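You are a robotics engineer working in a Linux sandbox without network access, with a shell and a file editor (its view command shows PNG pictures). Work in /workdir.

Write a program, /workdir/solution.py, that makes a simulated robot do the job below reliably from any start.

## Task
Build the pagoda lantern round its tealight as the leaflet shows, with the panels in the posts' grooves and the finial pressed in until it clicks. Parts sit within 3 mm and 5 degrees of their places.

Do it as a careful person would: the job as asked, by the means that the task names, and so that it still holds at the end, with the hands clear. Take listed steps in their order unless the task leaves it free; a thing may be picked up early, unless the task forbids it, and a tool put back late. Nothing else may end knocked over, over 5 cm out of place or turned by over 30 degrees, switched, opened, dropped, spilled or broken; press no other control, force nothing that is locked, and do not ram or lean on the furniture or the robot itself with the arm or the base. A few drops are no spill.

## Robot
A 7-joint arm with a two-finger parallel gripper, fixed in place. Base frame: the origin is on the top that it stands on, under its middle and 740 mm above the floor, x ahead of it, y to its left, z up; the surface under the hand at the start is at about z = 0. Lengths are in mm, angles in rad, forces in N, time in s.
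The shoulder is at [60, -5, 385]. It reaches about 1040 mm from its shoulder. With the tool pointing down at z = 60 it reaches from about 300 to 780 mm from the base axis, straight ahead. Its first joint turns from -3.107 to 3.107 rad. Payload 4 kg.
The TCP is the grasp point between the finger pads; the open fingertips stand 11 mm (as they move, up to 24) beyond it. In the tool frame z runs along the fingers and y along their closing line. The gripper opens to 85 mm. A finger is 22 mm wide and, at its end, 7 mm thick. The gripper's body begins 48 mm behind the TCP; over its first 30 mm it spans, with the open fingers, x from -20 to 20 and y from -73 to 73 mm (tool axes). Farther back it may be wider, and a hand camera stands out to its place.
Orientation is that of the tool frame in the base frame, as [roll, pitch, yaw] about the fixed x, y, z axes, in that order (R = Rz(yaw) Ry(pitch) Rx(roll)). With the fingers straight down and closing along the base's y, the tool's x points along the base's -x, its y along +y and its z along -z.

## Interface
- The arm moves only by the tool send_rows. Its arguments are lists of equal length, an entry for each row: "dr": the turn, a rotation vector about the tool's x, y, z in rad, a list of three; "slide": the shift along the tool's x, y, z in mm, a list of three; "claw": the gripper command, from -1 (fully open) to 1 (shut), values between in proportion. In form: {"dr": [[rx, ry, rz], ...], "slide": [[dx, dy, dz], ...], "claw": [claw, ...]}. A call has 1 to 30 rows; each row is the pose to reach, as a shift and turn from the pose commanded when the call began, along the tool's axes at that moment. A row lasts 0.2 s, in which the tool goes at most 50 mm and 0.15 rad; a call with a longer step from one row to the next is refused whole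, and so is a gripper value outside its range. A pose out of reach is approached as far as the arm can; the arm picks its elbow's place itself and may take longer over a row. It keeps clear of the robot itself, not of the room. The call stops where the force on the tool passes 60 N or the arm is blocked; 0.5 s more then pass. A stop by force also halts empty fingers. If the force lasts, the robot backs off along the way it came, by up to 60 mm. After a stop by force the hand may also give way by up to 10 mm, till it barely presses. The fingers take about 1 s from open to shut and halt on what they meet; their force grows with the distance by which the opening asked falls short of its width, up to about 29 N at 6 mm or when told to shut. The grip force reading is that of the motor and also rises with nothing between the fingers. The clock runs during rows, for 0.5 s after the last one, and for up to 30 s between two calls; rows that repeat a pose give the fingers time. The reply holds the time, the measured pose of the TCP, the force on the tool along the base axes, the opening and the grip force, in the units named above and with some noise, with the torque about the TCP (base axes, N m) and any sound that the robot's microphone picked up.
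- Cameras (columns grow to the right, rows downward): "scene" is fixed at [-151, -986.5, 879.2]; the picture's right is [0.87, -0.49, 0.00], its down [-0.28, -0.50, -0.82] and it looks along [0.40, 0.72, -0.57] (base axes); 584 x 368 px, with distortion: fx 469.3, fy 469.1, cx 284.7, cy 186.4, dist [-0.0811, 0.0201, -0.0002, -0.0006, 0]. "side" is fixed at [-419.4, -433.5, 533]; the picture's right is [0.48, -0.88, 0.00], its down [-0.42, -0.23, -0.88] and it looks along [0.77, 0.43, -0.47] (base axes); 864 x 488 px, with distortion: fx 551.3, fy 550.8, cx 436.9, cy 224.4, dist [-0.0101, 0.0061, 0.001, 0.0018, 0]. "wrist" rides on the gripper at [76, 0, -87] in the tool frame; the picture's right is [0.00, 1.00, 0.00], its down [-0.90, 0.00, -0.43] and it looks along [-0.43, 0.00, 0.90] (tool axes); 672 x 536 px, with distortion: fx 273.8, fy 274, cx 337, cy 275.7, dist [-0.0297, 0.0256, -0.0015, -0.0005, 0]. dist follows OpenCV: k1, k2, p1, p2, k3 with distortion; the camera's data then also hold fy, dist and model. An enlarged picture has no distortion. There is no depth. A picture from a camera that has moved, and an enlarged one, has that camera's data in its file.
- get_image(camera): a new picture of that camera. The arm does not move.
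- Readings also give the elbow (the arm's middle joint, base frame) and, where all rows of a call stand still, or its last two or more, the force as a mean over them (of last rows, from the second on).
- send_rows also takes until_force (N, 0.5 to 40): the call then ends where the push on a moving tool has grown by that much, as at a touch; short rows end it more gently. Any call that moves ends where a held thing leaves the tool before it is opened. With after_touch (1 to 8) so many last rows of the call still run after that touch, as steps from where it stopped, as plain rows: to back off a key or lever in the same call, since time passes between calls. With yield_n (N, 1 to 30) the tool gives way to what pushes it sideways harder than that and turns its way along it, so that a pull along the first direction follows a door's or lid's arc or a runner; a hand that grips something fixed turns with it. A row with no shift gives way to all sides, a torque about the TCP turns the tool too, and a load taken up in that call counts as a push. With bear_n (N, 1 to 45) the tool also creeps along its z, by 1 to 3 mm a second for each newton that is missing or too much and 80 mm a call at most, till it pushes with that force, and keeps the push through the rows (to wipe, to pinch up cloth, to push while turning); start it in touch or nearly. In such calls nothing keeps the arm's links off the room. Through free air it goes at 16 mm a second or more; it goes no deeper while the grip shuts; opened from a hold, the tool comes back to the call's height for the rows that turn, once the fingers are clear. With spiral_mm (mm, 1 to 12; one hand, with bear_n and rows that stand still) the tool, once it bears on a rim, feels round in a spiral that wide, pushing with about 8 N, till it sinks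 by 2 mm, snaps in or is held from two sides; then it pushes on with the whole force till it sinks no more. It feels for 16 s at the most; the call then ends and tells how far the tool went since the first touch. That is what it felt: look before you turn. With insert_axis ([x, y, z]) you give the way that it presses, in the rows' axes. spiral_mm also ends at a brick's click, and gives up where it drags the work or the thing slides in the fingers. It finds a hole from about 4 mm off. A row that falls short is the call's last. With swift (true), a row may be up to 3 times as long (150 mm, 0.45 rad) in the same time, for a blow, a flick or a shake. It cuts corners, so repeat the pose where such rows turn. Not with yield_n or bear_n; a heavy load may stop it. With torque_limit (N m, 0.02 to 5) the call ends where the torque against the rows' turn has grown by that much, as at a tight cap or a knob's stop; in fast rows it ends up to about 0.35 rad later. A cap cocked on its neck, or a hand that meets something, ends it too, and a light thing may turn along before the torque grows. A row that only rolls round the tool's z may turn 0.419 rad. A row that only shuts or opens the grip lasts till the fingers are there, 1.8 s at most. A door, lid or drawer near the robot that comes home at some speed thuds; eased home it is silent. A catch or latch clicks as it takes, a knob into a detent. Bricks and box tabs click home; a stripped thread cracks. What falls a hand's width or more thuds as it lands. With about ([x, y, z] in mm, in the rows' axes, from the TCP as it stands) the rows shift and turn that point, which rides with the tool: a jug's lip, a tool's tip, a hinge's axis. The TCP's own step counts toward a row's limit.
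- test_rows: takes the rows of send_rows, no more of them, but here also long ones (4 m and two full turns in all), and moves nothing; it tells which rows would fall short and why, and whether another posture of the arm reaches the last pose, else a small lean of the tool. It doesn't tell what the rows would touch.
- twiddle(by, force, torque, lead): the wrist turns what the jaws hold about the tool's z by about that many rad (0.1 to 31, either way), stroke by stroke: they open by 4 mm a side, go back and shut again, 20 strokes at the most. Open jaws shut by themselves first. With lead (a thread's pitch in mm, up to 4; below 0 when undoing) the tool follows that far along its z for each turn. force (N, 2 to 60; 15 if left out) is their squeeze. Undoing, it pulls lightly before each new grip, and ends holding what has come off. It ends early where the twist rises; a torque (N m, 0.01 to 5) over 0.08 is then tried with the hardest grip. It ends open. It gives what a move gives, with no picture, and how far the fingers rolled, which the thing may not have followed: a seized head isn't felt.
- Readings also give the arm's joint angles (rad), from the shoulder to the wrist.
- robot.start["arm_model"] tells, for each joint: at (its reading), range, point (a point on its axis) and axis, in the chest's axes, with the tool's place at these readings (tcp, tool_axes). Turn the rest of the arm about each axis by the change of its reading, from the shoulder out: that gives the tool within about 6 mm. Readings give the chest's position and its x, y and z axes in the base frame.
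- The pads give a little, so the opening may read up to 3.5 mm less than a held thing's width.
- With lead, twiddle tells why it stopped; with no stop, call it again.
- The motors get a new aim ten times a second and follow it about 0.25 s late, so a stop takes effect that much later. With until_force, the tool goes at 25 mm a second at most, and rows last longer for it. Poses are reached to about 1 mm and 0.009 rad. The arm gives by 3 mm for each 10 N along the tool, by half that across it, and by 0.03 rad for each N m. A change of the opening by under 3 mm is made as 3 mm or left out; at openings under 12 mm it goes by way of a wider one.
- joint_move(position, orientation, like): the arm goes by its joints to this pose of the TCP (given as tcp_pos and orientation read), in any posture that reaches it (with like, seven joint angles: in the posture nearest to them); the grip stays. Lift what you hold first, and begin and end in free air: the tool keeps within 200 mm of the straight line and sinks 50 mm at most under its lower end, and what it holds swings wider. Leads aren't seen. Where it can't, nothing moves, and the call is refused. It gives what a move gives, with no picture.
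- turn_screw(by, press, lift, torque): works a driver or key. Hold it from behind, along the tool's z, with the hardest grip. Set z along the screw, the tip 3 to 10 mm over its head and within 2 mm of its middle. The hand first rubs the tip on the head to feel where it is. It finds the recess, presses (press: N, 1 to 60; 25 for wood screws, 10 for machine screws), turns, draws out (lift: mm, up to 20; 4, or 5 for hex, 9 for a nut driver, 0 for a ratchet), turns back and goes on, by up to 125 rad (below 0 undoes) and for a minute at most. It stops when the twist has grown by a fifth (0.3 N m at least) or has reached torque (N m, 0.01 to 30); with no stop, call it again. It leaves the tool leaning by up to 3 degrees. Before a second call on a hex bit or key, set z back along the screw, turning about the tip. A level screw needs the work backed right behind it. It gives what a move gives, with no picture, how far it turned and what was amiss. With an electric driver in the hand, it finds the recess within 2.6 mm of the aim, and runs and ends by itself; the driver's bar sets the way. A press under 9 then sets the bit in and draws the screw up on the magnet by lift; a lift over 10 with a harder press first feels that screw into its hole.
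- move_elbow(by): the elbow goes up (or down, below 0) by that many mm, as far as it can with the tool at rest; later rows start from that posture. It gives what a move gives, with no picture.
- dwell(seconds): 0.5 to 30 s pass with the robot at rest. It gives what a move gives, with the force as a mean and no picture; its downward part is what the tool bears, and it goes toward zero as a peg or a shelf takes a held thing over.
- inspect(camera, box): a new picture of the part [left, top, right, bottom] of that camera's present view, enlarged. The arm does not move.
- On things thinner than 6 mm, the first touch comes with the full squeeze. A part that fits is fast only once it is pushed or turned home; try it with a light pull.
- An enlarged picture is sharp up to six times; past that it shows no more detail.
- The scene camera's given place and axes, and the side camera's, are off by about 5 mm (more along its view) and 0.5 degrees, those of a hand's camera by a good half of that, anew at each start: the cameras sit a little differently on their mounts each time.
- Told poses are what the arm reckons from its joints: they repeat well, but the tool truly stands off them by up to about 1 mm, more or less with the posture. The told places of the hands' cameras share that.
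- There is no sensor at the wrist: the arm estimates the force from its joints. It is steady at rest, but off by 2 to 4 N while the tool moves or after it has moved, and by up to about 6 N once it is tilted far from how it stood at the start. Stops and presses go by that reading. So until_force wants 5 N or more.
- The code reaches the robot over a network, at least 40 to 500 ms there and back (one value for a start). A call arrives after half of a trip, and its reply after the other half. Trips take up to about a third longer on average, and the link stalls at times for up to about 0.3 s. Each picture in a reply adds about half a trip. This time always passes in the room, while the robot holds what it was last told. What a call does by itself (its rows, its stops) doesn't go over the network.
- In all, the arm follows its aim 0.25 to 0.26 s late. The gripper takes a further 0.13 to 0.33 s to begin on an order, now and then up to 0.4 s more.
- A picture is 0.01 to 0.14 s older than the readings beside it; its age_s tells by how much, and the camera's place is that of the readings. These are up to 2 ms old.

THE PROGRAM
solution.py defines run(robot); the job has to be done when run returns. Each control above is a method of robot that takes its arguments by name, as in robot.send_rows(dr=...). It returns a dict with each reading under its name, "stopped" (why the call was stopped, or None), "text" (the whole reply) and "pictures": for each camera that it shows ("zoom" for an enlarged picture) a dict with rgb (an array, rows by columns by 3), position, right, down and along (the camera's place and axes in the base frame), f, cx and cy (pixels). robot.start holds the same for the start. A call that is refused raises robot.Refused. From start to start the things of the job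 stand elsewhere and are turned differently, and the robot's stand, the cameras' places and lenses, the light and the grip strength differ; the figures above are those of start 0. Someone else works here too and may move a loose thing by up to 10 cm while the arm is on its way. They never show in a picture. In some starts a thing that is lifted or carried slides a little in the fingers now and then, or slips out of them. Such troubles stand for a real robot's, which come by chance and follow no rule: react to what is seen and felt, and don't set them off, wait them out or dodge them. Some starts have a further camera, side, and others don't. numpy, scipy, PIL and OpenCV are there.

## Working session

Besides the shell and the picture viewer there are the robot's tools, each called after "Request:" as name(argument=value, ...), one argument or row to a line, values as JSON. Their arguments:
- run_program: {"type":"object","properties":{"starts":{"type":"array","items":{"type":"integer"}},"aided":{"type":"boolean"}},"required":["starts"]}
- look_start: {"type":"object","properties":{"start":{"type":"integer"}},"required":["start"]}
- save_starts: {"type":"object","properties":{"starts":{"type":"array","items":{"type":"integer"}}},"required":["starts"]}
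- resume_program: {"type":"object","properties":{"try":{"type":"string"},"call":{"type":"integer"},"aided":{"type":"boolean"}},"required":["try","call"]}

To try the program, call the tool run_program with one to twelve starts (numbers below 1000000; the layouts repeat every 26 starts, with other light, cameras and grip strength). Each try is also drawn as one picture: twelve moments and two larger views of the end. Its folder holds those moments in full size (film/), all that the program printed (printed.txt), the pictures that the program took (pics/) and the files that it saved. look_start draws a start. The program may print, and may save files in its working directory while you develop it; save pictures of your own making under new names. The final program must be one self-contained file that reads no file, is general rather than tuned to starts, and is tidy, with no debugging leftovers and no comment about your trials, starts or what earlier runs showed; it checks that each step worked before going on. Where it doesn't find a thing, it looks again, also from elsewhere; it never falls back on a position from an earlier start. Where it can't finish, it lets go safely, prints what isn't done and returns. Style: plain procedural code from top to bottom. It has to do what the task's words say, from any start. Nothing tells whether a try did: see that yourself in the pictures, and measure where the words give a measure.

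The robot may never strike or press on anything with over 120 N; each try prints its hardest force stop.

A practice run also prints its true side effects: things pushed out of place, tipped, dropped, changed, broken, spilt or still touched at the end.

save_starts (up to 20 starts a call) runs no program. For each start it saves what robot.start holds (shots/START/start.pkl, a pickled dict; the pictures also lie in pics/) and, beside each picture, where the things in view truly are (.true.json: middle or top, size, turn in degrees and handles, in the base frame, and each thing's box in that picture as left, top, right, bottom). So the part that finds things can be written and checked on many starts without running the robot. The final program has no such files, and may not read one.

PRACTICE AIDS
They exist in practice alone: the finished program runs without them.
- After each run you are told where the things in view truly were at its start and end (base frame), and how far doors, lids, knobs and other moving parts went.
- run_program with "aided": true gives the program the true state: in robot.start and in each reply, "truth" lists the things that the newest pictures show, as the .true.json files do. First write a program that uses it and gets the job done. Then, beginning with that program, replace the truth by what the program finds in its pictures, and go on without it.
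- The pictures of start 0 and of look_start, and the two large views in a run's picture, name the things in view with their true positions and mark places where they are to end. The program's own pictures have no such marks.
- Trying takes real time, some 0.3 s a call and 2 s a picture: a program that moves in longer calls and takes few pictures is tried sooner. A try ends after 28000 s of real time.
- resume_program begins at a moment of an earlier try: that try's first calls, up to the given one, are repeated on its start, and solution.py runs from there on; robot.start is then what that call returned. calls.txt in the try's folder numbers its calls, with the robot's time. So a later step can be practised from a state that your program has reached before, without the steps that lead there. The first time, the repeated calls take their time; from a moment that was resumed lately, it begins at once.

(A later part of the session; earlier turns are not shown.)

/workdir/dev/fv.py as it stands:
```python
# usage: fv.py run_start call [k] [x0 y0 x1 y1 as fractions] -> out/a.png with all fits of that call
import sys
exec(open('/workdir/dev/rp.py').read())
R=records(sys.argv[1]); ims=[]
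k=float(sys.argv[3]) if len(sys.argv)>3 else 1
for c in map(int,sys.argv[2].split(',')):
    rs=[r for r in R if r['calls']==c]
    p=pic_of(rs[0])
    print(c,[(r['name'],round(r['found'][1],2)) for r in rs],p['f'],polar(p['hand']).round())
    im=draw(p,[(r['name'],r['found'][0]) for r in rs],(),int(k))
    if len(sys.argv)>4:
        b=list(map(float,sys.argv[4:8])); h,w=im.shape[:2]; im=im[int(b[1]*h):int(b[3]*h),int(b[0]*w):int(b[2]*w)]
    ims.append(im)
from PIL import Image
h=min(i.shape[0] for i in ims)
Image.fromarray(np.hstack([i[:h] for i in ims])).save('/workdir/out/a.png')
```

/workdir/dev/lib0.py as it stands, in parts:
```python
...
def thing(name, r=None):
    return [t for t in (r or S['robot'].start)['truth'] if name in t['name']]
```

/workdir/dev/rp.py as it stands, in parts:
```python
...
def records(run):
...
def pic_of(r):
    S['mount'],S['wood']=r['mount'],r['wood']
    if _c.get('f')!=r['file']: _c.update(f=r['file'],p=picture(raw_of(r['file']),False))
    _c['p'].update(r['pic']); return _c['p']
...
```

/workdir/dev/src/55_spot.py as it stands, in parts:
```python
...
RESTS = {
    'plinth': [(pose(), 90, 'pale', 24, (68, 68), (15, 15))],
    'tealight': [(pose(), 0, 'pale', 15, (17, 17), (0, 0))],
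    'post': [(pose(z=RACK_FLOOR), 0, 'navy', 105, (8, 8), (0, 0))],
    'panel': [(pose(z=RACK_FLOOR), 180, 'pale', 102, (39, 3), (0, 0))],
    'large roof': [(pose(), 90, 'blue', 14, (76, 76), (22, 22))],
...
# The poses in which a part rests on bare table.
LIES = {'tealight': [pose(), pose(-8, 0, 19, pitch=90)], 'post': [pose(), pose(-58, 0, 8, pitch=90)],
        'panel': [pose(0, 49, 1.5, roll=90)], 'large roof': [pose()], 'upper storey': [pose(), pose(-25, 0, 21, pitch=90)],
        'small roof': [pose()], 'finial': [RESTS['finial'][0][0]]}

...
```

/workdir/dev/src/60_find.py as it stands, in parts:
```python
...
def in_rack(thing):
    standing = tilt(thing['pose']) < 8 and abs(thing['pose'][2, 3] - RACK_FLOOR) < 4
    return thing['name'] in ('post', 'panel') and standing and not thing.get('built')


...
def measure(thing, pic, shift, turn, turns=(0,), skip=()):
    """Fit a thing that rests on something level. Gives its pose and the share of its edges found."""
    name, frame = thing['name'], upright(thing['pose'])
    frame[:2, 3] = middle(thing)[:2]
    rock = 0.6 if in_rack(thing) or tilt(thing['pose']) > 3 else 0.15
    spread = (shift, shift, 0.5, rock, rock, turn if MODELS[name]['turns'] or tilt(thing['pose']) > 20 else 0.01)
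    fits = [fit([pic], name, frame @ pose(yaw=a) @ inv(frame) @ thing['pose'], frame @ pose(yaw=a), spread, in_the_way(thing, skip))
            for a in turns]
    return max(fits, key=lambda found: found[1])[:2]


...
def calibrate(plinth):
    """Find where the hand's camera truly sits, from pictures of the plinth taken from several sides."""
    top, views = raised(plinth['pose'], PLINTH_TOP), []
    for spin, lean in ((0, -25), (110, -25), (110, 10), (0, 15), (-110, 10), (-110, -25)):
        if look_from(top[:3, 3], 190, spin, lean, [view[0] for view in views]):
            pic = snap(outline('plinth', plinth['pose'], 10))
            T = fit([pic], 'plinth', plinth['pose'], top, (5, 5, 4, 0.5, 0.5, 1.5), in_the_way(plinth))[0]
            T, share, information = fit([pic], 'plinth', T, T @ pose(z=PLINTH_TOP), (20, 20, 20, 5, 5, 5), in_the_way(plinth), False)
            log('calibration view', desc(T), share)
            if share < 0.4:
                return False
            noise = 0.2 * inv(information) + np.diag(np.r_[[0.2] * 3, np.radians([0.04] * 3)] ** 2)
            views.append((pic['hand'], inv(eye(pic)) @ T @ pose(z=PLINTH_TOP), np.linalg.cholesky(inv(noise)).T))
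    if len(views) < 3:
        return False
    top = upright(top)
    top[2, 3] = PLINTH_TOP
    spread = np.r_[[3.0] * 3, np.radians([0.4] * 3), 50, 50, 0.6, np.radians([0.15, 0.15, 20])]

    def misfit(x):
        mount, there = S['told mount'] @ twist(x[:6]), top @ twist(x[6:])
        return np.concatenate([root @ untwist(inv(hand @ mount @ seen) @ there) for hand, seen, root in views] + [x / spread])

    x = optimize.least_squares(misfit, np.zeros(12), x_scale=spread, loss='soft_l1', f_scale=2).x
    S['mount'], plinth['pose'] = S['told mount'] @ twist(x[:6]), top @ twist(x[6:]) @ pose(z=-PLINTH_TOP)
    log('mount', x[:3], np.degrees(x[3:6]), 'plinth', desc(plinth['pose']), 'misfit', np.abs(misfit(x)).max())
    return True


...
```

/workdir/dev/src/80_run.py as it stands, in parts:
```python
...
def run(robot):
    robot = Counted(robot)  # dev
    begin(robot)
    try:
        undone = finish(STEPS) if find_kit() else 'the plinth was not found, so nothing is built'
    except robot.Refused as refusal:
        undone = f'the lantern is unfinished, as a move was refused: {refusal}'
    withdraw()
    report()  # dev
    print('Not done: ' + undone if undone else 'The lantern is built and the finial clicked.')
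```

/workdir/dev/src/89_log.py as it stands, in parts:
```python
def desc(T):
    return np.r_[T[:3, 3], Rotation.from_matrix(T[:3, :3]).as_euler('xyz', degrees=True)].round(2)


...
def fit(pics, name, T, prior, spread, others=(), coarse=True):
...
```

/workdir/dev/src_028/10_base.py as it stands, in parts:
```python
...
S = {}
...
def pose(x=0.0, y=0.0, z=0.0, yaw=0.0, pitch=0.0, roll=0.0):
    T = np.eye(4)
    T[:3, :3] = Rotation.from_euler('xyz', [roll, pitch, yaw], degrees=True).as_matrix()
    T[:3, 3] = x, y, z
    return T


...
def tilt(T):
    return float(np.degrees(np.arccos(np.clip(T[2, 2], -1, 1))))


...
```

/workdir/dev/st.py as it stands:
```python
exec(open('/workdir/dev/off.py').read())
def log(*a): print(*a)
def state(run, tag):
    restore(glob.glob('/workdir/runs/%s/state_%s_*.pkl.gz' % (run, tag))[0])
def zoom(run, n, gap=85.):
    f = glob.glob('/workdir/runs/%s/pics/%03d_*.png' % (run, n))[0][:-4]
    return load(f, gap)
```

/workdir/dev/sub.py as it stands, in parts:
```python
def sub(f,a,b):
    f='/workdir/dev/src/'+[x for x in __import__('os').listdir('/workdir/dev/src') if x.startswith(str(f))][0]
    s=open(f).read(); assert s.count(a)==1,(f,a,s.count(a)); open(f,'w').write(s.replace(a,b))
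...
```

```bash
cd /workdir && cat dev/src/50_arm.py dev/src/40_room.py
```

```text
# ---------------------------------------------------------------- the arm

SHOULDER, UPPER_ARM, FOREARM, HAND = np.array([60.0, 0.0, 385.0]), 421.0, 314.0, 309.5
FLIP, FINGER_BALLS = np.diag([1.0, -1.0, -1.0]), 32
FIRST_STEPS = np.pad([(0, 0, 0), (0, 0, 70), (0, 50, 0), (0, 0, 130), (0, -50, 0), (12, 20, 0), (-12, 20, 0)], ((0, 0), (0, 3)))


def mast_turn(bow):
    """How far the first joint turns toward the mast with the upper arm bowed so far. Its head meets a high elbow."""
    return 1.22 + 0.26 * step_up(bow, 0.55, 0.85)


def posture(hands):
    """Joint angles in rad, the wrist's distance from the shoulder, and the elbow. The elbow is up;
    toward the mast the first joint stays behind and the forearm swings on."""
    wrist = hands[:, :3, 3] - HAND * hands[:, :3, 2] - SHOULDER
    span = norm(wrist)
    d = np.clip(span, 150, UPPER_ARM + FOREARM - 1)
    q = np.zeros((len(hands), 7))
    q[:, 3] = np.arccos((d * d - UPPER_ARM ** 2 - FOREARM ** 2) / (2 * UPPER_ARM * FOREARM))
    along = (UPPER_ARM + FOREARM * np.cos(q[:, 3])) * span / d
    bow = np.arccos(wrist[:, 2] / span) - np.arccos(along / span)
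    q[:, 0] = np.minimum(np.arctan2(wrist[:, 1], wrist[:, 0]), mast_turn(bow))
    ahead = wrist[:, 0] * np.cos(q[:, 0]) + wrist[:, 1] * np.sin(q[:, 0])
    q[:, 1] = np.arctan2(ahead, wrist[:, 2]) - np.arccos(np.clip(along / np.hypot(ahead, wrist[:, 2]), -1, 1))
    upper_arm = Rotation.from_euler('ZY', q[:, :2])
    beyond = upper_arm.inv().apply(wrist)
    q[:, 2] = -np.arctan2(beyond[:, 1], beyond[:, 0])
    M = (upper_arm * Rotation.from_euler('ZY', q[:, 2:4] * (-1, 1))).inv().as_matrix() @ hands[:, :3, :3]
    q[:, 4] = -np.arctan2(M[:, 1, 2], M[:, 0, 2])
    q[:, 5] = np.arccos(np.clip(M[:, 2, 2], -1, 1))
    q[:, 6] = -np.arctan2(-M[:, 2, 1], M[:, 2, 0])
    return q, span, SHOULDER + upper_arm.apply(UPPER_ARM * Z)


def slack(hands):
    """How far these poses are from the arm's limits, in mm or about that; below 0 is out of reach."""
    q, span, _ = posture(hands)
    bent = np.min([2.0 - q[:, 5], q[:, 5] - 0.2, 2.9 - np.abs(q[:, 6]), 2.3 - np.abs(q[:, 4])], axis=0)
    straight = np.minimum(0.7 - q[:, 5], 2.4 - np.abs(wrap(q[:, 4] + q[:, 6], 2 * np.pi)))
    angles = np.min([np.maximum(bent, np.minimum(straight, 0.1)), 2.1 + q[:, 0], 2 * (q[:, 1] - 0.08), 0.85 + q[:, 2]], axis=0)
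    return np.min([span - 255, 728 - span, 100 * angles], axis=0)


def hand_balls(gap):
    """The hand as balls (x, y, z, radius) in the tool's frame; the fingers' ends come first."""
    tip, inner = fingertip(gap), gap / 2
    balls = [(x, s * (inner + 3.7), tip - z, 3.7) for s in (1, -1) for x in (-7.6, 0, 7.6) for z in (3.4, 13, 23, 33)]
    balls += [(x, s * (inner + 8), tip - z, 6) for s in (1, -1) for x in (-4, 4) for z in (14, 27)]
    for s in (1, -1):
        balls += [(x, s * (inner + y), tip - z, 11) for x in (-9, 9) for y, z in ((11, 46), (21, 50))]
        balls += [(0, s * min(inner + 28, 54), -52, 21), (0, s * 50, -78, 22), (62, s * 25, -150, 26)]
    balls += [(0, 0, -68, 21), (0, 0, -105, 43), (80, 0, -100, 23), (52, 0, -112, 20), (-42, 0, -110, 20)]
    return np.array(balls + [(0, 0, z, 48) for z in (-145, -190, -235, -275, -HAND)])


def part_balls(name, grip):
    """A held part as small balls along the edges of its hull, in the tool's frame."""
    points = apply(grip, box_edges(hull(name), 32))
    return np.c_[points, np.zeros(len(points))]


def clearance(hands, balls, skip=()):
    """The least room of the hand's balls and the forearm at each of these poses."""
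    elbow = posture(hands)[2]
    wrist = hands[:, :3, 3] - HAND * hands[:, :3, 2]
    points = balls[:, :3] @ hands[:, :3, :3].transpose(0, 2, 1) + hands[:, None, :3, 3]
    along = (elbow - SHOULDER)[:, None] / UPPER_ARM
    nearest = SHOULDER + along * np.clip(((points - SHOULDER) * along).sum(axis=2), 0, UPPER_ARM)[..., None]
    own = (norm(points - nearest) - balls[:, 3] - 55).min(axis=1)
    forearm = wrist[:, None] + np.linspace(0.2, 1, 5)[:, None] * (elbow - wrist)[:, None]
    room = room_at(np.concatenate([points, forearm], axis=1), np.r_[balls[:, 3], np.full(5, 50.0)], skip)
    return np.minimum(room.min(axis=1), own)


def linkage(angles):
    """The tool's pose at these joint angles, which are told more finely than its orientation, and how
    it shifts and turns with each of them."""
    model, T, axes, points = S['model'], pose(z=SHOULDER[2]), [], []
    for axis, point, now, then in zip(model['axis'], np.array(model['point']), angles, model['at']):
        axes.append(T[:3, :3] @ axis)
        points.append(apply(T, point))
        T = T @ twist(np.r_[point, np.array(axis) * (now - then)]) @ pose(*-point)
    hand = pose(*apply(T, model['tcp']))
    hand[:3, :3] = Rotation.from_matrix(T[:3, :3] @ np.array(model['tool_axes']).T).as_matrix()
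    return hand, np.hstack([np.cross(axes, hand[:3, 3] - points), axes]).T


def steer():
    """Draw the reckoned aim of the arm toward the hand: a little within the joints' play, else wholly."""
    d = untwist(inv(S['aim']) @ S['hand'])
    gains = 0.25 + 0.75 * np.array([step_up(norm(d[:3]), 0.9, 1.6), step_up(norm(d[3:]), 0.007, 0.014)])
    S['aim'] = S['aim'] @ twist(d * np.repeat(gains, 3))


def note(reply, passed=None):
    """Take in the readings after a move through these poses. Gives the reason if it was stopped."""
    S['hand'] = linkage(reply['joint angles'])[0]
    S['hand'][:3, 3] = reply['tcp_pos']
    S['gap'], S['reply'] = reply['finger_gap'], reply
    S['clicked'] |= any(sound in str(reply.get('heard')) for sound in ('snap', 'click'))
    if passed is None:
        S['aim'] = S['hand']
    elif reply['stopped']:
        passed = np.concatenate([line(a, b, 0.5, 0.01) for a, b in zip([S['aim']] + passed, passed)])
        S['aim'] = passed[norm(passed[:, :3, 3] - S['hand'][:3, 3]).argmin()]
    else:
        S['aim'] = passed[-1]
    steer()
    return reply['stopped']


def follow(hands, **options):
    """Move through poses that lie a row apart and come to rest. Gives the reason if the move was stopped."""
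    hands = list(hands) + [hands[-1]] * 3
    while hands:
        hands[:1] = line(S['aim'], hands[0], 45, 0.14)
        rows = np.array([untwist(inv(S['aim']) @ T) for T in hands[:30]])
        count = int(np.argmax(np.r_[norm(rows[:, 3:]) > 2.6, True]))
        reply = S['robot'].send_rows(dr=rows[:count, 3:].tolist(), slide=rows[:count, :3].tolist(),
                                     claw=[S['claw']] * count, **options)
        if note(reply, hands[:count]):
            return reply['stopped']
        hands = hands[count:]
    return None


def line(start, end, step=30.0, turn=0.12):
    d = untwist(inv(start) @ end)
    count = int(max(1, np.ceil(norm(d[:3]) / step), np.ceil(norm(d[3:]) / turn)))
    return np.array([start @ twist(d * (k + 1) / count) for k in range(count)])


def go(end, step=30.0, **options):
    return follow(line(S['aim'], end, step), **options)


def set_gap(gap):
    """Ask for an opening and wait till the fingers are there or have met something."""
    S['claw'] = float(np.clip(1 - gap / 42.5, -1, 1))
    for _ in range(3):
        before = S['gap']
        follow([S['aim']])
        if abs(S['gap'] - gap) < 1.2 or abs(S['gap'] - before) < 0.3:
            break


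def polar(T):
    """A pose as bearing and distance from the shoulder, height, two tilts and a spin."""
    bearing = heading(T[:3, 3] - SHOULDER)
    R = pose(yaw=-bearing)[:3, :3] @ T[:3, :3] @ FLIP
    swing = np.degrees(turn_between(Z, R[:, 2]))
    spin = heading(Rotation.from_rotvec(-swing, degrees=True).apply(R[:, 0]))
    return np.array([bearing, norm(T[:2, 3] - SHOULDER[:2]), T[2, 3], swing[0], swing[1], spin])


def from_polar(c):
    zero = np.zeros(len(c))
    turn = Rotation.from_rotvec(c[:, :1] * Z, degrees=True)
    hands = np.tile(np.eye(4), (len(c), 1, 1))
    hands[:, :3, :3] = (turn * Rotation.from_rotvec(np.c_[c[:, 3:5], zero], degrees=True)
                        * Rotation.from_rotvec(c[:, 5:] * Z, degrees=True)).as_matrix() @ FLIP
    hands[:, :3, 3] = turn.apply(np.c_[c[:, 1], zero, c[:, 2]]) + SHOULDER * (1, 1, 0)
    return hands


def lifted(c, height, pull, keep):
    """That pose raised to the height, drawn in, with less tilt, and brought within reach."""
    c = np.r_[c[0], c[1] - pull, max(c[2], height), keep * c[3:5], c[5]]
    rise = c[2] + HAND * np.cos(np.radians(norm(c[3:5]))) - SHOULDER[2]
    behind = HAND * np.sin(np.radians(c[4]))
    c[1] = np.clip(c[1] + behind, 290 + 75 * step_up(rise, 150, 330), np.sqrt(705 ** 2 - rise ** 2)) - behind
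    return c


def path_through(stops):
    rows = [stops[0][None]]
    for a, b in zip(stops, stops[1:]):
        d = b - a
        shift = norm(np.r_[np.radians(d[0]) * max(a[1], b[1]), d[1:3]])
        turn = abs(d[0] + d[5]) + np.radians(max(norm(a[3:5]), norm(b[3:5]))) * abs(d[0]) + norm(d[3:5])
        count = int(np.ceil(max(shift / 32, turn / 7, abs(d[0]) / 7, abs(d[5]) / 7)))
        rows.append(a + d * np.arange(1, count + 1)[:, None] / max(count, 1))
    return from_polar(np.vstack(rows))


def best_path(options, ends, balls, skip):
    """The first of these lists of stops that keeps ample room, else the best one, and its rating.
    Near the journey's ends a path may be as tight as they are."""
    tight, least = clearance(ends, balls, skip), min(0, slack(ends)[0]) - 1
    best, best_rating = None, -np.inf
    for stops in options:
        hands = path_through(stops)
        if slack(hands).min() < least:
            continue
        fine = np.concatenate([hands, hands[1:]])
        fine[len(hands):, :3, 3] = (hands[1:, :3, 3] + hands[:-1, :3, 3]) / 2
        room = clearance(fine, balls, skip)
        wanted = (tight + 0.15 * norm(fine[:, None, :3, 3] - ends[:, :3, 3])).min(axis=1)
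        rating = (room - np.minimum(wanted, 22)).min()
        if rating > best_rating and (room > np.minimum(wanted - 3, 2)).all():
            best, best_rating = stops, rating
        if best_rating > -3:
            break
    return best, best_rating


def route(start, end, balls, skip=()):
    """A path of rows between two poses that keeps clear of everything, or None."""
    a, b, ends = polar(start), polar(end), np.array([start, end])
    lowest = 150 + (balls[:, 2] + balls[:, 3]).max()
    direct = norm(start[:3, 3] - end[:3, 3]) < 130 or min(a[2], b[2]) > lowest
    best, best_rating = best_path([[a, b]] * bool(direct), ends, balls, skip)
    for height in np.arange(lowest, lowest + 190, 45):
        if best_rating > -3:
            break
        up, down = (best_path([[c, c + step, lifted(c + step, height, pull, keep)] for step in FIRST_STEPS for pull in (0, 100, 200)
                               for keep in (0, 1)[:1 + (norm(c[3:5]) > 8)]], ends, balls, skip)[0] for c in (a, b))
        if up and down:
            detours = [[]] + [[lifted(c, height, pull, 0) for c in (up[-1], down[-1])] for pull in (0, 100, 200, 300)]
            stops, rating = best_path([up + detour + down[::-1] for detour in detours], ends, balls, skip)
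            if rating > best_rating:
                best, best_rating = stops, rating
    return path_through(best)[1:] if best else None


def load_balls():
    """The balls of the hand as it is now, with what it holds, and the things that they leave out."""
    held = S['held']
    if held is None:
        return hand_balls(max(S['gap'], 42.5 * (1 - S['claw']))), ()
    return np.vstack([hand_balls(S['gap']), part_balls(held['name'], S['grip'])]), (held,)


def straighten():
    """Take the usual posture by a joint move that ends where the hand is. False if that is refused."""
    try:
        note(S['robot'].joint_move(position=S['reply']['tcp_pos'], like=posture(S['hand'][None])[0][0].tolist(),
                                   orientation=Rotation.from_matrix(S['hand'][:3, :3]).as_euler('xyz').tolist()))
    except S['robot'].Refused:
        return False
    return True


def turn_left(angles):
    """How far the first joint may still turn toward the mast."""
    return mast_turn(angles[1]) + 0.14 - angles[0]


def mind_elbow():
    """Bring the elbow away from the mast, or back up over the hand."""
    if turn_left(S['reply']['joint angles']) < 0.08 and clearance(S['hand'][None], *load_balls())[0] > 20:
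        straighten()
    for _ in range(2):
        turn, _, swing = S['reply']['joint angles'][:3]
        if swing > (0.3 if turn > 1.2 else 0.5) or (swing < -0.5 and turn < 0.8):
            try:
                note(S['robot'].move_elbow(by=250), [S['aim']])
            except S['robot'].Refused:
                break


def safe_rows(hands):
    """How many of these poses the arm can pass, moving its joints as little as it can, before its
    elbow swings toward the mast."""
    angles = np.array(S['reply']['joint angles'])
    for count, hand in enumerate(np.repeat(hands, 2, axis=0)):
        T, motion = linkage(angles)
        angles += np.linalg.pinv(motion) @ np.r_[hand[:3, 3] - T[:3, 3], untwist(hand @ inv(T))[3:]]
        if turn_left(angles) < 0:
            return max(count // 2, 1)
    return len(hands)


def travel(end):
    """Go to a pose by a clear route. False if there is none or the arm did not get there.
    The elbow swings out as the hand spins, so it is minded before the descent and near the mast."""
    hands = route(S['hand'], end, *load_balls())
    if hands is None or not len(hands):
        return hands is not None
    descent = len(hands) - int(np.argmax(hands[::-1, 2, 3] > hands[:, 2, 3].max() - 1))
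    for leg in np.split(hands, [descent] if descent < len(hands) - 2 else []):
        while len(leg):
            count = safe_rows(leg)
            if follow(leg[:count]):
                return False
            mind_elbow()
            leg = leg[count:]
    return norm(S['hand'][:3, 3] - end[:3, 3]) < 10


def draw_in():
    """From where the hand stands at first, go up and inward, unwind the wrist and straighten the arm."""
    here, wrist = polar(S['hand']), np.degrees(S['reply']['joint angles'][6])
    here[5] = wrist + wrap(here[5] - wrist)
    there = np.r_[np.clip(here[0], -50, 50), 400, max(here[2], 380), 0, 0, np.clip(here[5], -110, 110)]
    follow(path_through([here, there])[1:])
    if not straighten():
        mind_elbow()


# ---------------------------------------------------------------- the room

CELL, MAP_CORNER, MAP_CELLS = 10.0, np.array([-400.0, -900.0, 0.0]), (140, 180, 29)


def grid_points(step, z=0.0):
    """A grid over the mapped part of the room, indexed by x, then y."""
    xs, ys = (MAP_CORNER[i] + np.arange(0, MAP_CELLS[i] * CELL, step) for i in (0, 1))
    return np.stack(np.meshgrid(xs, ys, [z], indexing='ij'), axis=-1)[:, :, 0]


def wood_colour(pic):
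    """The colour of the table in front of the robot, as this camera shows it."""
    ground = grid_points(CELL).reshape(-1, 3)
    ground = ground[(ground[:, 0] > 180) & (norm(ground) < 520)]
    ground = ground[in_sight(pic, ground)]
    r, g, b = np.log(lookup(cv2.GaussianBlur(pic['rgb'], (0, 0), 1.5), project(pic, ground)) + 6).T
    warm = r - b > np.percentile(r - b, 80) - 0.25
    return float(np.median((r - g)[warm])), float(np.median((g - b)[warm]))


def bare(pic):
    """Pixels that show wood: the table, a rack or the floor."""
    if 'bare' not in pic:
        glare = step_up(cv2.blur(np.float32(pic['rgb'][..., 0]), (5, 5)), 90, 150)
        wood = (cv2.GaussianBlur(tones(pic)[0], (0, 0), 1.0) > -0.12 - 0.14 * glare).astype(np.uint8)
        wood = cv2.morphologyEx(wood, cv2.MORPH_OPEN, np.ones((3, 3), np.uint8))
        count, labels, stats, _ = cv2.connectedComponentsWithStats(wood, connectivity=4)
        pic['bare'] = ((stats[:, cv2.CC_STAT_AREA] > 3500) & (np.arange(count) > 0))[labels]
    return pic['bare']


def map_walls(pics):
    """The distance of each map cell from the edge of the region in which wood was seen."""
    ground = grid_points(CELL)
    for pic in pics:
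        uv = project(pic, ground)
        S['table'] |= within(pic, uv, 2) & lookup(bare(pic), uv)
    seen = ndimage.binary_opening(S['table'], np.ones((4, 4))) | (norm(ground) < 120)
    room = np.zeros(seen.shape, np.uint8)
    cv2.fillConvexPoly(room, cv2.convexHull(cv2.findNonZero(seen.astype(np.uint8))), 1)
    S['walls'] = ndimage.distance_transform_edt(room) * CELL - CELL


def hull(name):
    return np.array(MODELS[name].get('hull', MODELS[name]['solids']))


def box_edges(boxes, step):
    """Points along the edges of boxes, about a step apart."""
    points = []
    for box in boxes:
        axes = [np.linspace(-half, half, 2 + int(2 * half / step)) for half in box[3:]]
        grid = np.stack(np.meshgrid(*axes), axis=-1).reshape(-1, 3)
        points.append(box[:3] + grid[(np.abs(grid) > box[3:] - 0.01).sum(axis=1) >= 2])
    return np.vstack(points)


def carve(pics):
    """Free the map's cells through which a picture shows wood or a known part, and all over bare table."""
    for pic in pics:
        cells = np.argwhere(S['filled'])
        points = MAP_CORNER + cells * CELL
        origin, shown = eye(pic)[:3, 3], unmasked(pic)
        reach = np.where(bare(pic), 1e6, 0).astype(np.float32) * shown
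        for thing in S['things'] if pic['hand'] is not None else ():
            ray = origin - thing['pose'][:3, 3]
            for box in apply(thing['pose'], corners(hull(thing['name']) + (0, 0, 0, 5, 5, 3))) if ray[2] > 0.75 * norm(ray) else ():
                reach = np.maximum(reach, fill_box(np.zeros_like(reach), pic, box, norm(box - origin).max() + 15) * shown)
        uv = project(pic, points)
        free = within(pic, uv, 2) & (norm(points - origin) < lookup(cv2.erode(reach, np.ones((3, 3))), uv))
        S['filled'][tuple(cells[free].T)] = False
    S['filled'] &= S['filled'][..., :1].copy()
    solid = ndimage.binary_opening(S['filled'], np.ones((2, 2, 2)))
    solid = np.pad(np.logical_or.accumulate(solid[..., ::-1], axis=2)[..., ::-1], ((0, 0), (0, 0), (0, 10)))
    S['distance'] = (ndimage.distance_transform_edt(~solid) * CELL).astype(np.float32)


def box_distance(points, T, boxes):
    beyond = np.abs(apply(inv(T), points)[..., None, :] - boxes[:, :3]) - boxes[:, 3:]
    return (norm(np.maximum(beyond, 0)) + np.minimum(beyond.max(axis=-1), 0)).min(axis=-1)


def stand_distance(points):
    beside = norm(points[..., None, :2] - COLUMNS[:, :2]) - COLUMNS[:, 2]
    columns = np.maximum(beside, points[..., None, 2] - COLUMNS[:, 3]).min(axis=-1)
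    return np.minimum(columns, box_distance(points, np.eye(4), np.array([PLATE, MAST_HEAD])))


def room_at(points, radii, skip=()):
    """How much room balls at these points have, less a margin for how well each obstacle is known."""
    cells = np.moveaxis((points - MAP_CORNER) / CELL, -1, 0)
    room = np.minimum(ndimage.map_coordinates(S['distance'], cells, order=1, mode='nearest') - 14,
                      ndimage.map_coordinates(S['walls'], cells[:2], order=1, mode='nearest') - 10)
    room = np.minimum(room, points[..., 2] + 4)
    near = norm(points[..., :2] - (20, 50)) < 290 + radii
    room[near] = np.minimum(room[near], stand_distance(points[near]) - 4)
    solids = [(thing['pose'], hull(thing['name'])) for thing in S['things'] if not any(thing is s for s in skip)]
    for T, boxes in solids + S['racks']:
        near = norm(points - T[:3, 3]) < 160 + radii
        room[near] = np.minimum(room[near], box_distance(points[near], T, boxes))
    return np.minimum(room - radii, 40)
```

```bash
cd /workdir && cat dev/rp.py dev/ev.sh dev/final.sh; ls runs | tail -12; head -30 runs/035_start49/log.txt; python3 dev/fv.py 035_start49 32 1
```

```text
exec(open('/workdir/dev/st.py').read())
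def records(run):
    out=[]; f=open('/workdir/runs/%s/fits.pkl'%run,'rb')
    idx=[(json.load(open(j)),j[:-5]) for j in sorted(glob.glob('/workdir/runs/%s/pics/*.json'%run)) if 'true' not in j]
    pos=np.array([c['position'] for c,_ in idx]); lens=np.array([(c['f'],c['cx'],c['cy']) for c,_ in idx])
    while True:
        try: r=pickle.load(f)
        except EOFError: break
        p=r['pic']; d=norm(pos-p['told'][:3,3])+norm(lens-np.r_[p['f'],p['centre']])
        r['file']=idx[int(d.argmin())][1]; r['run']=run; r['name']=r['args'][0]; out.append(r)
    return out
_c={}
def pic_of(r):
    S['mount'],S['wood']=r['mount'],r['wood']
    if _c.get('f')!=r['file']: _c.update(f=r['file'],p=picture(raw_of(r['file']),False))
    _c['p'].update(r['pic']); return _c['p']
def refit(r): return fit([pic_of(r)],*r['args'])
def show(r,T=None,k=1):
    im=draw(pic_of(r),[(r['name'],r['found'][0] if T is None else T)],r['args'][4],k)
    cv2.putText(im,'%s %d %s %.2f'%(r['run'],r['calls'],r['frames'][1] if r['frames'][0]=='measure' else r['frames'][0],r['found'][1]),(4,22),0,0.7,(255,255,0),2); return im
#!/bin/bash
# usage: ev.sh run  -> notable events of each start
for d in /workdir/runs/$1_start*; do echo "== $(basename $d) $(tail -n1 $d/log.txt | cut -c1-40) | $(tail -n1 $d/printed.txt | cut -c1-100)"; grep -E "LOST|MISSED|NO ROUTE|TAKE FAILED|REPLY|lantern|set down|NOTE" $d/log.txt | grep -vE "'heard': 'snap'|None \{'hardest press|as much as was asked" | sed 's/  */ /g; s/the commanded pose now.*got//' | cut -c1-${W:-170} | head -n ${2:-8}; done
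#!/bin/bash
# strips the dev lines -> solution.py
cd /workdir; python3 - <<'P'
import glob,re,ast
src=''.join(open(f).read() for f in sorted(glob.glob('dev/src/[0-9]*.py')) if '89_log' not in f)
lines=[l for l in src.split('\n') if not re.match(r'\s*log\(',l) and not l.endswith('# dev')]
open('solution.py','w').write('\n'.join(lines).rstrip('\n')+'\n')
tree=ast.parse(open('solution.py').read())
names={n.id for n in ast.walk(tree) if isinstance(n,ast.Name) and isinstance(n.ctx,ast.Load)}
for f in tree.body:
    if isinstance(f,ast.FunctionDef):
        if f.name not in names and f.name!='run': print('unused def',f.name)
        st={n.id for n in ast.walk(f) if isinstance(n,ast.Name) and isinstance(n.ctx,ast.Store)}|{a.arg for a in f.args.args}
        ld={n.id for n in ast.walk(f) if isinstance(n,ast.Name) and isinstance(n.ctx,ast.Load)}
        if st-ld-{'_'}: print('unused in',f.name,st-ld-{'_'})
    elif isinstance(f,ast.Assign):
        for n in ast.walk(f):
            if isinstance(n,ast.Name) and isinstance(n.ctx,ast.Store) and n.id not in names: print('unused const',n.id)
for bad in ('desc','log','true_of','checkpoint','open'):
    if bad in names: print('LEFT',bad)
P
python3 -m py_compile solution.py && wc -l solution.py
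034_start1
034_start17
034_start23
034_start5
035_start26
035_start28
035_start29
035_start30
035_start37
035_start38
035_start46
035_start49
[5 7 1] survey [ -50.  340.  380.  -11.   19. -150.]
[8 15 1] survey [  50.  340.  380.  -11.   19. -150.]
[13 27 2] survey [ 75. 470. 380.   0. -22.   0.]
[15 33 2] survey [ -0. 470. 379.   0. -22.   0.]
[19 41 2] survey [-60. 469. 380.  -0. -22.   0.]
[21 44 2] survey [-50. 600. 380.  -0. -22.  -0.]
[23 48 2] survey [-20. 600. 380.  -0. -22.  -0.]
[25 53 3] survey [ 20. 600. 380.  -0. -22.  -0.]
[27 57 3] survey [ 50. 599. 380.   0. -22.  -0.]
[32 70 6] examine plinth [ 375.  -137.5   30. ] -> [ 375.09 -145.27    1.44    0.21    0.09  123.73] 0.47
[36 81 8] examine plinth [302.5 152.5  75. ] -> [322.2  145.49  -1.62  -0.02  -0.05 145.67] 0.38
[40 89 10] examine plinth [  5.  345.   22.5] -> [ -1.74 356.88  -0.09  -0.    -0.01  73.32] 0.08
[41 89 11] examine plinth [-60.  290.   52.5] -> [-58.04 281.88  -0.1    0.01  -0.01  73.24] 0.09
[45 100 13] examine plinth [-220.   762.5   67.5] -> [-219.66  749.35   -0.42   -0.01    0.01  135.3 ] 0.12
[51 115 13] survey [ 50. 340. 379.  11.  19. 150.]
[53 121 14] survey [-50. 341. 379.  11.  19. 150.]
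[57 132 14] survey [-60. 470. 380.  -0. -22.   0.]
[59 137 14] survey [ -0. 470. 380.  -0. -22.   0.]
[63 145 14] survey [ 75. 470. 380.  -0. -22.  -0.]
[65 149 14] survey [ 50. 600. 380.   0. -22.   0.]
[67 153 15] survey [ 20. 600. 380.   0. -22.   0.]
[69 158 15] survey [-20. 600. 379.   0. -22.  -0.]
[71 162 15] survey [-50. 599. 380.  -0. -22.   0.]
[76 175 18] examine plinth [ 377.5 -137.5   30. ] -> [ 375.03 -145.21    1.49   -0.12    0.21   33.72] 0.47
[80 185 20] examine plinth [307.5 152.5  30. ] -> [295.94 141.56  -4.     0.05  -0.03  55.55] 0.5
[83 194 22] examine plinth [ 10.  345.   22.5] -> [ 20.92 349.97  -0.04  -0.     0.    73.35] 0.08
[84 194 23] examine plinth [-57.5 295.   45. ] -> [-58.55 282.09   0.01  -0.     0.01  73.24] 0.09
[88 204 25] examine plinth [-220.   762.5   67.5] -> [-219.59  749.57   -0.48   -0.01    0.01  135.3 ] 0.13
32 [('plinth', 0.46), ('plinth', 0.47), ('plinth', 0.44), ('plinth', 0.43), ('plinth', 0.13), ('plinth', 0.46), ('plinth', 0.47)] 879.0 [-28. 326. 230.  20. -14.  54.]
```

View /workdir/out/a.png

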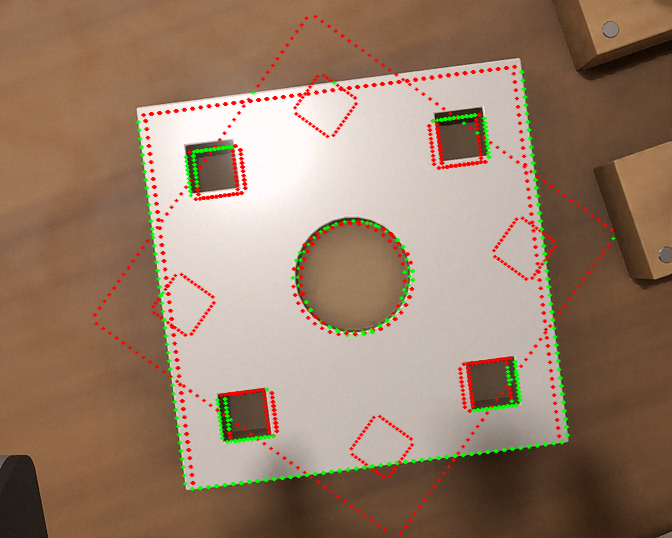

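```bash
cd /workdir && cat > dev/t26.py <<'E'
exec(open('/workdir/dev/rp.py').read())
R=records('035_start49')
for r in [r for r in R if r['calls'] in (32,76)][:2]+[r for r in R if r['calls'] in (36,80)][:2]:
    a=list(r['args']); print(r['calls'],a[3],round(r['found'][1],2))
    for zs in (3,5,7):
        a[3]=(a[3][0],a[3][1],zs,0.3,0.3,a[3][5])
        T,s,_=fit([pic_of(r)],*a); print('   ',zs,desc(T),round(s,2))
E
python3 dev/t26.py 2>&1 | head -40; grep -h "mount" runs/03[0-5]_*/log.txt runs/02[6-8]_*/log.txt | cut -c1-110 | head -50
```

```text
32 (4, 4, 0.5, 0.15, 0.15, 9) 0.46
    3 [ 375.55 -143.23    8.02   -0.07    0.2    33.72] 1.0
    5 [ 375.55 -143.23    8.03   -0.07    0.2    33.72] 1.0
    7 [ 375.55 -143.23    8.03   -0.07    0.2    33.72] 1.0
32 (1.2, 1.2, 0.5, 0.15, 0.15, 2.5) 0.47
    3 [ 375.54 -143.24    8.02   -0.09    0.24   33.72] 1.0
    5 [ 375.54 -143.24    8.03   -0.09    0.24   33.72] 1.0
    7 [ 375.54 -143.24    8.03   -0.09    0.24   33.72] 1.0
36 (4, 4, 0.5, 0.15, 0.15, 9) 0.42
    3 [297.9  145.71  -4.58   0.09  -0.03  55.53] 0.53
    5 [299.93 146.22   3.31   0.04  -0.04  55.63] 0.42
    7 [297.81 145.59  -5.03   0.08  -0.08  55.69] 0.52
36 (1.2, 1.2, 0.5, 0.15, 0.15, 2.5) 0.5
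    3 [297.81 145.59  -4.99   0.1   -0.08  55.69] 0.52
    5 [297.8  145.58  -5.07   0.09  -0.07  55.7 ] 0.52
    7 [297.8  145.58  -5.09   0.09  -0.08  55.7 ] 0.51
[62 128 7] mount [ 2.25 -1.57 -2.91] [-0.01  0.11  0.03] plinth [ 39.11 293.62   0.56  -0.     0.08  49.06] mi
[48 104 7] mount [-2.61  2.98 -1.71] [-0.02 -0.25 -0.14] plinth [416.18 178.49  -0.34  -0.01  -0.12  74.88] mi
[57 129 7] mount [-3.92  1.04  2.13] [0.04 0.11 0.01] plinth [101.3  375.46  -0.23   0.08  -0.09  79.03] misfi
[47 110 6] mount [ 1.43 -3.85  0.82] [ 0.06  0.14 -0.02] plinth [395.67  25.     0.04  -0.12  -0.02  25.6 ] mi
[51 108 7] mount [-2.1  -1.43 -0.04] [ 0.13 -0.01  0.2 ] plinth [426.   152.21  -0.     0.02  -0.04  84.59] mi
[47 114 8] mount [ 0.32 -0.03 -2.36] [ 0.18  0.47 -0.21] plinth [465.55  43.96  -0.25  -0.03   0.08  54.07] mi
[61 127 8] mount [-0.61  1.73 -1.37] [ 0.24 -0.11 -0.27] plinth [182.91 223.79  -0.31  -0.07  -0.06  -3.38] mi
[49 118 8] mount [ 0.45  0.02 -2.44] [ 0.18  0.46 -0.18] plinth [465.5   43.9   -0.16  -0.02   0.06  54.04] mi
[46 106 8] mount [-0.31  2.26 -3.3 ] [0.11 0.22 0.13] plinth [326.4  165.72  -0.12  -0.05  -0.03  24.55] misfi
[49 110 7] mount [-2.03 -0.99 -1.8 ] [-0.44 -0.07 -0.09] plinth [320.5  135.74  -0.73   0.01  -0.03  16.33] mi
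[62 127 8] mount [-0.72  2.03 -1.89] [ 0.25 -0.09 -0.26] plinth [182.97 223.82   0.23  -0.1   -0.08  -3.38] mi
[52 114 7] mount [-2.06 -0.89 -1.87] [-0.44 -0.07 -0.08] plinth [320.48 135.75  -0.59   0.    -0.03  16.32] mi
[52 122 7] mount [ 2.1   1.85 -5.48] [0.27 0.07 0.15] plinth [357.93 143.13  -0.37   0.1   -0.05   9.54] misfi
[63 126 8] mount [-0.72  2.05 -1.92] [ 0.26 -0.09 -0.22] plinth [182.96 223.73   0.31  -0.12  -0.08  -3.42] mi
[54 124 8] mount [ 0.13 -0.86 -2.23] [ 0.06 -0.04  0.17] plinth [208.65 244.06  -0.2    0.17   0.03  55.39] mi
[53 108 8] mount [ 1.36 -0.34 -3.62] [ 0.    0.11 -0.12] plinth [ 376.5  -137.14   -0.33    0.03   -0.09   33.
[46 111 7] mount [ 1.57 -3.79  1.07] [0.08 0.13 0.04] plinth [395.79  25.16  -0.24  -0.12   0.01  25.53] misfi
[49 118 7] mount [1.87 0.54 0.55] [ 0.1  -0.07  0.1 ] plinth [426.31 152.05  -0.25  -0.05   0.07  -5.17] misfi
[51 111 8] mount [2.71 2.49 0.36] [ 0.11  0.01 -0.1 ] plinth [349.41 152.91  -0.54  -0.06  -0.07  11.  ] misfi
[50 102 7] mount [-0.39 -0.48  2.08] [ 0.29 -0.21 -0.25] plinth [428.49  20.31  -0.23   0.09  -0.04  -0.16] mi
[56 123 8] mount [ 1.67  0.03 -2.15] [0.16 0.03 0.07] plinth [326.4  166.11  -0.24   0.02   0.05  24.58] misfi
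[80 174 8] mount [-3.82 -0.03  3.15] [ 0.04 -0.05  0.16] plinth [ 39.34 293.91  -0.41  -0.02  -0.06  48.96] mi
[48 113 8] mount [-0.97  1.11  0.6 ] [ 0.13 -0.12  0.19] plinth [416.01 178.67  -0.37  -0.06  -0.04  74.92] mi
[60 134 8] mount [-0.23  5.47  0.38] [-0.05 -0.2  -0.15] plinth [101.33 374.9   -0.21  -0.03   0.04  78.98] mi
[48 105 7] mount [-4.55 -0.91  0.13] [ 0.09 -0.05 -0.11] plinth [460.25  69.21  -0.16   0.02  -0.06  47.28] mi
[57 116 8] mount [ 0.89 -1.84  2.68] [0.15 0.44 0.17] plinth [348.06 152.87   0.06  -0.07   0.03  11.06] misfi
[57 113 7] mount [ 2.34 -1.35 -3.1 ] [0.07 0.08 0.03] plinth [ 38.89 293.9    0.79   0.06   0.05  49.06] misfi
[51 107 7] mount [-2.41  3.08 -1.85] [-0.   -0.27 -0.11] plinth [416.15 178.5   -0.2   -0.02  -0.13  74.86] mi
[48 118 7] mount [ 0.43 -0.01 -2.47] [ 0.18  0.45 -0.18] plinth [465.49  43.95  -0.19  -0.03   0.06  54.03] mi
[61 129 6] mount [ 1.97 -1.95 -6.26] [-0.33  0.08  0.19] plinth [159.01 332.79  -0.67  -0.04   0.01  -4.35] mi
[49 122 6] mount [-3.66  1.36  0.31] [ 0.05  0.03 -0.07] plinth [356.4  181.75  -0.17  -0.02  -0.    44.26] mi
[52 123 7] mount [-2.74  0.01  2.8 ] [-0.32 -0.16  0.07] plinth [237.51 195.47  -0.1   -0.01  -0.01  24.46] mi
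[57 124 7] mount [ 0.11 -0.87 -2.21] [ 0.05 -0.05  0.2 ] plinth [208.54 244.12  -0.28   0.18   0.04  55.36] mi
[51 112 6] mount [0.96 1.39 3.72] [ 0.23 -0.04  0.04] plinth [358.43  -9.13  -0.12   0.09  -0.04  -2.5 ] misfi
[51 102 6] mount [ 1.05 -1.   -2.27] [0.09 0.18 0.4 ] plinth [282.01 182.89   0.25  -0.02  -0.04  76.11] misfi
[58 131 6] mount [-3.86  0.99  2.11] [ 0.02  0.15 -0.05] plinth [101.41 375.43  -0.12   0.06  -0.14  79.1 ] mi
[51 102 6] mount [-1.64 -0.59  4.94] [ 0.02 -0.03  0.16] plinth [412.74 248.28  -0.48  -0.1   -0.05  73.55] mi
[51 104 5] mount [ 1.41 -0.45 -3.51] [-0.    0.11 -0.1 ] plinth [ 376.55 -137.15   -0.31    0.02   -0.1    33.
[50 98 5] mount [1.84 0.74 0.34] [0.27 0.16 0.01] plinth [512.12  58.71  -0.18  -0.08   0.    18.18] misfit 1.
[49 117 5] mount [1.14 1.08 2.25] [-0.02  0.1  -0.02] plinth [428.44  20.29  -0.12  -0.04  -0.05  -0.07] misfi
[48 112 5] mount [ 1.54 -3.83  0.94] [0.09 0.12 0.04] plinth [395.78  25.14  -0.1   -0.11   0.02  25.54] misfi
[50 107 6] mount [ 0.14  0.08 -3.38] [ 0.11 -0.19  0.44] plinth [348.08 103.65  -0.49   0.06  -0.01   5.29] mi
```

```bash
cd /workdir && cat dev/sub.py; cat > /tmp/e.py <<'E'
exec(open('/workdir/dev/sub.py').read())
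sub('60_find',"""    rock = 0.6 if in_rack(thing) or tilt(thing['pose']) > 3 else 0.15
    spread = (shift, shift, 0.5, rock, rock, turn""","""    calibrated = S['mount'] is not S['told mount']
    rock = 0.6 if in_rack(thing) or tilt(thing['pose']) > 3 or not calibrated else 0.15
    spread = (shift, shift, 0.5 if calibrated else 6, rock, rock, turn""")
sub('60_find',"spread = np.r_[[3.0] * 3, np.radians([0.4] * 3), 50","spread = np.r_[3, 3, 5, np.radians([0.4] * 3), 50")
sub('55_spot',"""LIES = {'tealight': [pose(), pose(-8, 0, 19, pitch=90)], 'post': [pose(), pose(-58, 0, 8, pitch=90)],
        'panel': [pose(0, 49, 1.5, roll=90)], 'large roof': [pose()], 'upper storey': [pose(), pose(-25, 0, 21, pitch=90)],
        'small roof': [pose()], 'finial': [RESTS['finial'][0][0]]}""","""LIES = {'plinth': [pose()], 'tealight': [pose(), pose(-8, 0, 19, pitch=90)], 'post': [pose(), pose(-58, 0, 8, pitch=90)],
        'panel': [pose(0, 49, 1.5, roll=90)], 'large roof': [pose()], 'upper storey': [pose(), pose(-25, 0, 21, pitch=90)],
        'small roof': [pose()], 'finial': [RESTS['finial'][0][0]]}""")
sub('80_run',"""    except robot.Refused as refusal:
        undone = f'the lantern is unfinished, as a move was refused: {refusal}'""","""    except (robot.Refused, ArithmeticError, LookupError, ValueError) as error:
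        undone = f'the lantern is unfinished, as the work broke off with {error!r}'""")
E
python3 /tmp/e.py; grep -n -B3 -A6 "REPLY" runs/035_start37/log.txt | cut -c1-400 | head -30; sed -n 38,46p runs/035_start37/calls.txt | cut -c1-260
```

```text
def sub(f,a,b):
    f='/workdir/dev/src/'+[x for x in __import__('os').listdir('/workdir/dev/src') if x.startswith(str(f))][0]
    s=open(f).read(); assert s.count(a)==1,(f,a,s.count(a)); open(f,'w').write(s.replace(a,b))
def between(f,a,b,new):
    f='/workdir/dev/src/'+[x for x in __import__('os').listdir('/workdir/dev/src') if x.startswith(str(f))][0]
    s=open(f).read(); i=s.index(a); j=s.index(b,i) if b else len(s); open(f,'w').write(s[:i]+new+s[j:])
9-[26 63 3] survey [-20. 500. 381.  -0. -22.  -0.]
10-[28 68 3] survey [-50. 600. 380.  -0. -22.   0.]
11-[35 89 5] examine plinth [ 37.5 295.   45. ] -> [ 41.8  297.26   2.69  -0.09  -0.05  49.11] 0.99
12:[43 104 6] REPLY send_rows stopped in row 2: the arm was blocked (arm near the robot's body); the commanded pose is now the measured one {}
13-[46 110 6] calibration view [ 40.75 297.85   2.45  -0.04  -0.13  49.13] 0.99
14-[49 118 6] calibration view [ 37.94 297.7    2.66  -0.01  -0.09  49.13] 0.99
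15-[65 145 7] calibration view [ 40.32 298.06   2.27  -0.07   0.01  49.11] 0.92
16-[68 151 7] calibration view [ 43.25 296.14   2.16   0.01  -0.01  49.13] 1.0
17-[72 161 7] calibration view [ 39.87 289.43   2.53   0.06  -0.07  49.11] 0.99
18-[80 174 8] calibration view [ 38.64 289.91   2.7   -0.06  -0.06  49.11] 0.99
--
206-[441 1082 69] plan finial cost 38.06 pick [ 43. 301.  24.  42. -40.  47.] place [ 92. 334. 299.  47.   2. -87.]
207-[447 1094 70] take finial [ 279.91  239.98   16.33 -179.96   75.     89.45] moved [-0.19 -0.09  0.6 ] 0.84 true None
208-[451 1105 70] gap 21.2 33.0 [ 0.02  0.36 -0.47]
209:[453 1107 70] REPLY send_rows stopped in row 5: the held thing left the tool; the commanded pose is now the measured one {}
210-[453 1110 70] LOST finial [ 317.    238.9   119.1  -179.99  -41.74   89.48] true None
211-[472 1162 74] examine finial [ 329.67  255.1  -105.  ] -> [338.93 295.99  16.42 179.81  74.31  83.39] 0.81
212-[472 1162 74] confirm finial [338.93 295.99  16.42 179.81  74.31  83.39] 0.68
213-[472 1162 75] plan finial cost 61.24 pick [ 49. 345.  29.  12.  11. 131.] place [  92.  320.  290.   65.  -60. -133.]
214-[472 1162 75] plan finial cost 53.54 pick [ 50. 350.  28.  -5.  28.  10.] place [ 91. 334. 292.  77.   4.  93.]
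215-[472 1162 75] plan finial cost 50.17 pick [ 51. 348.  28. -21.  26.  39.] place [ 91. 341. 293.  64.  30. 115.]
--
243-[533 1329 83] touch [ 0.23  0.57 -0.55] [-0.5, -1.6, 2.4]
244-[534 1331 83] press 3.0 [-0.07  0.17 -0.85] [-0.5, -1.1, 8.4] False
245-[535 1334 83] press 5.0 [-0.17  1.67 -1.45] [-0.7, -1.3, 17.7] False
246:[536 1334 83] REPLY send_rows None {'heard': 'snap'}
247-[536 1337 83] press 7.0 [-0.07  0.97 -2.35] [-1.1, -1.8, 28.7] True
248-[538 1344 83] END rss 448
38 96.7 s joint_move
39 98.4 s send_rows
40 100.4 s joint_move
41 102.1 s send_rows
42 104.0 s joint_move
43 105.3 s send_rows
44 107.0 s send_rows
45 110.3 s send_rows
46 110.7 s inspect
```

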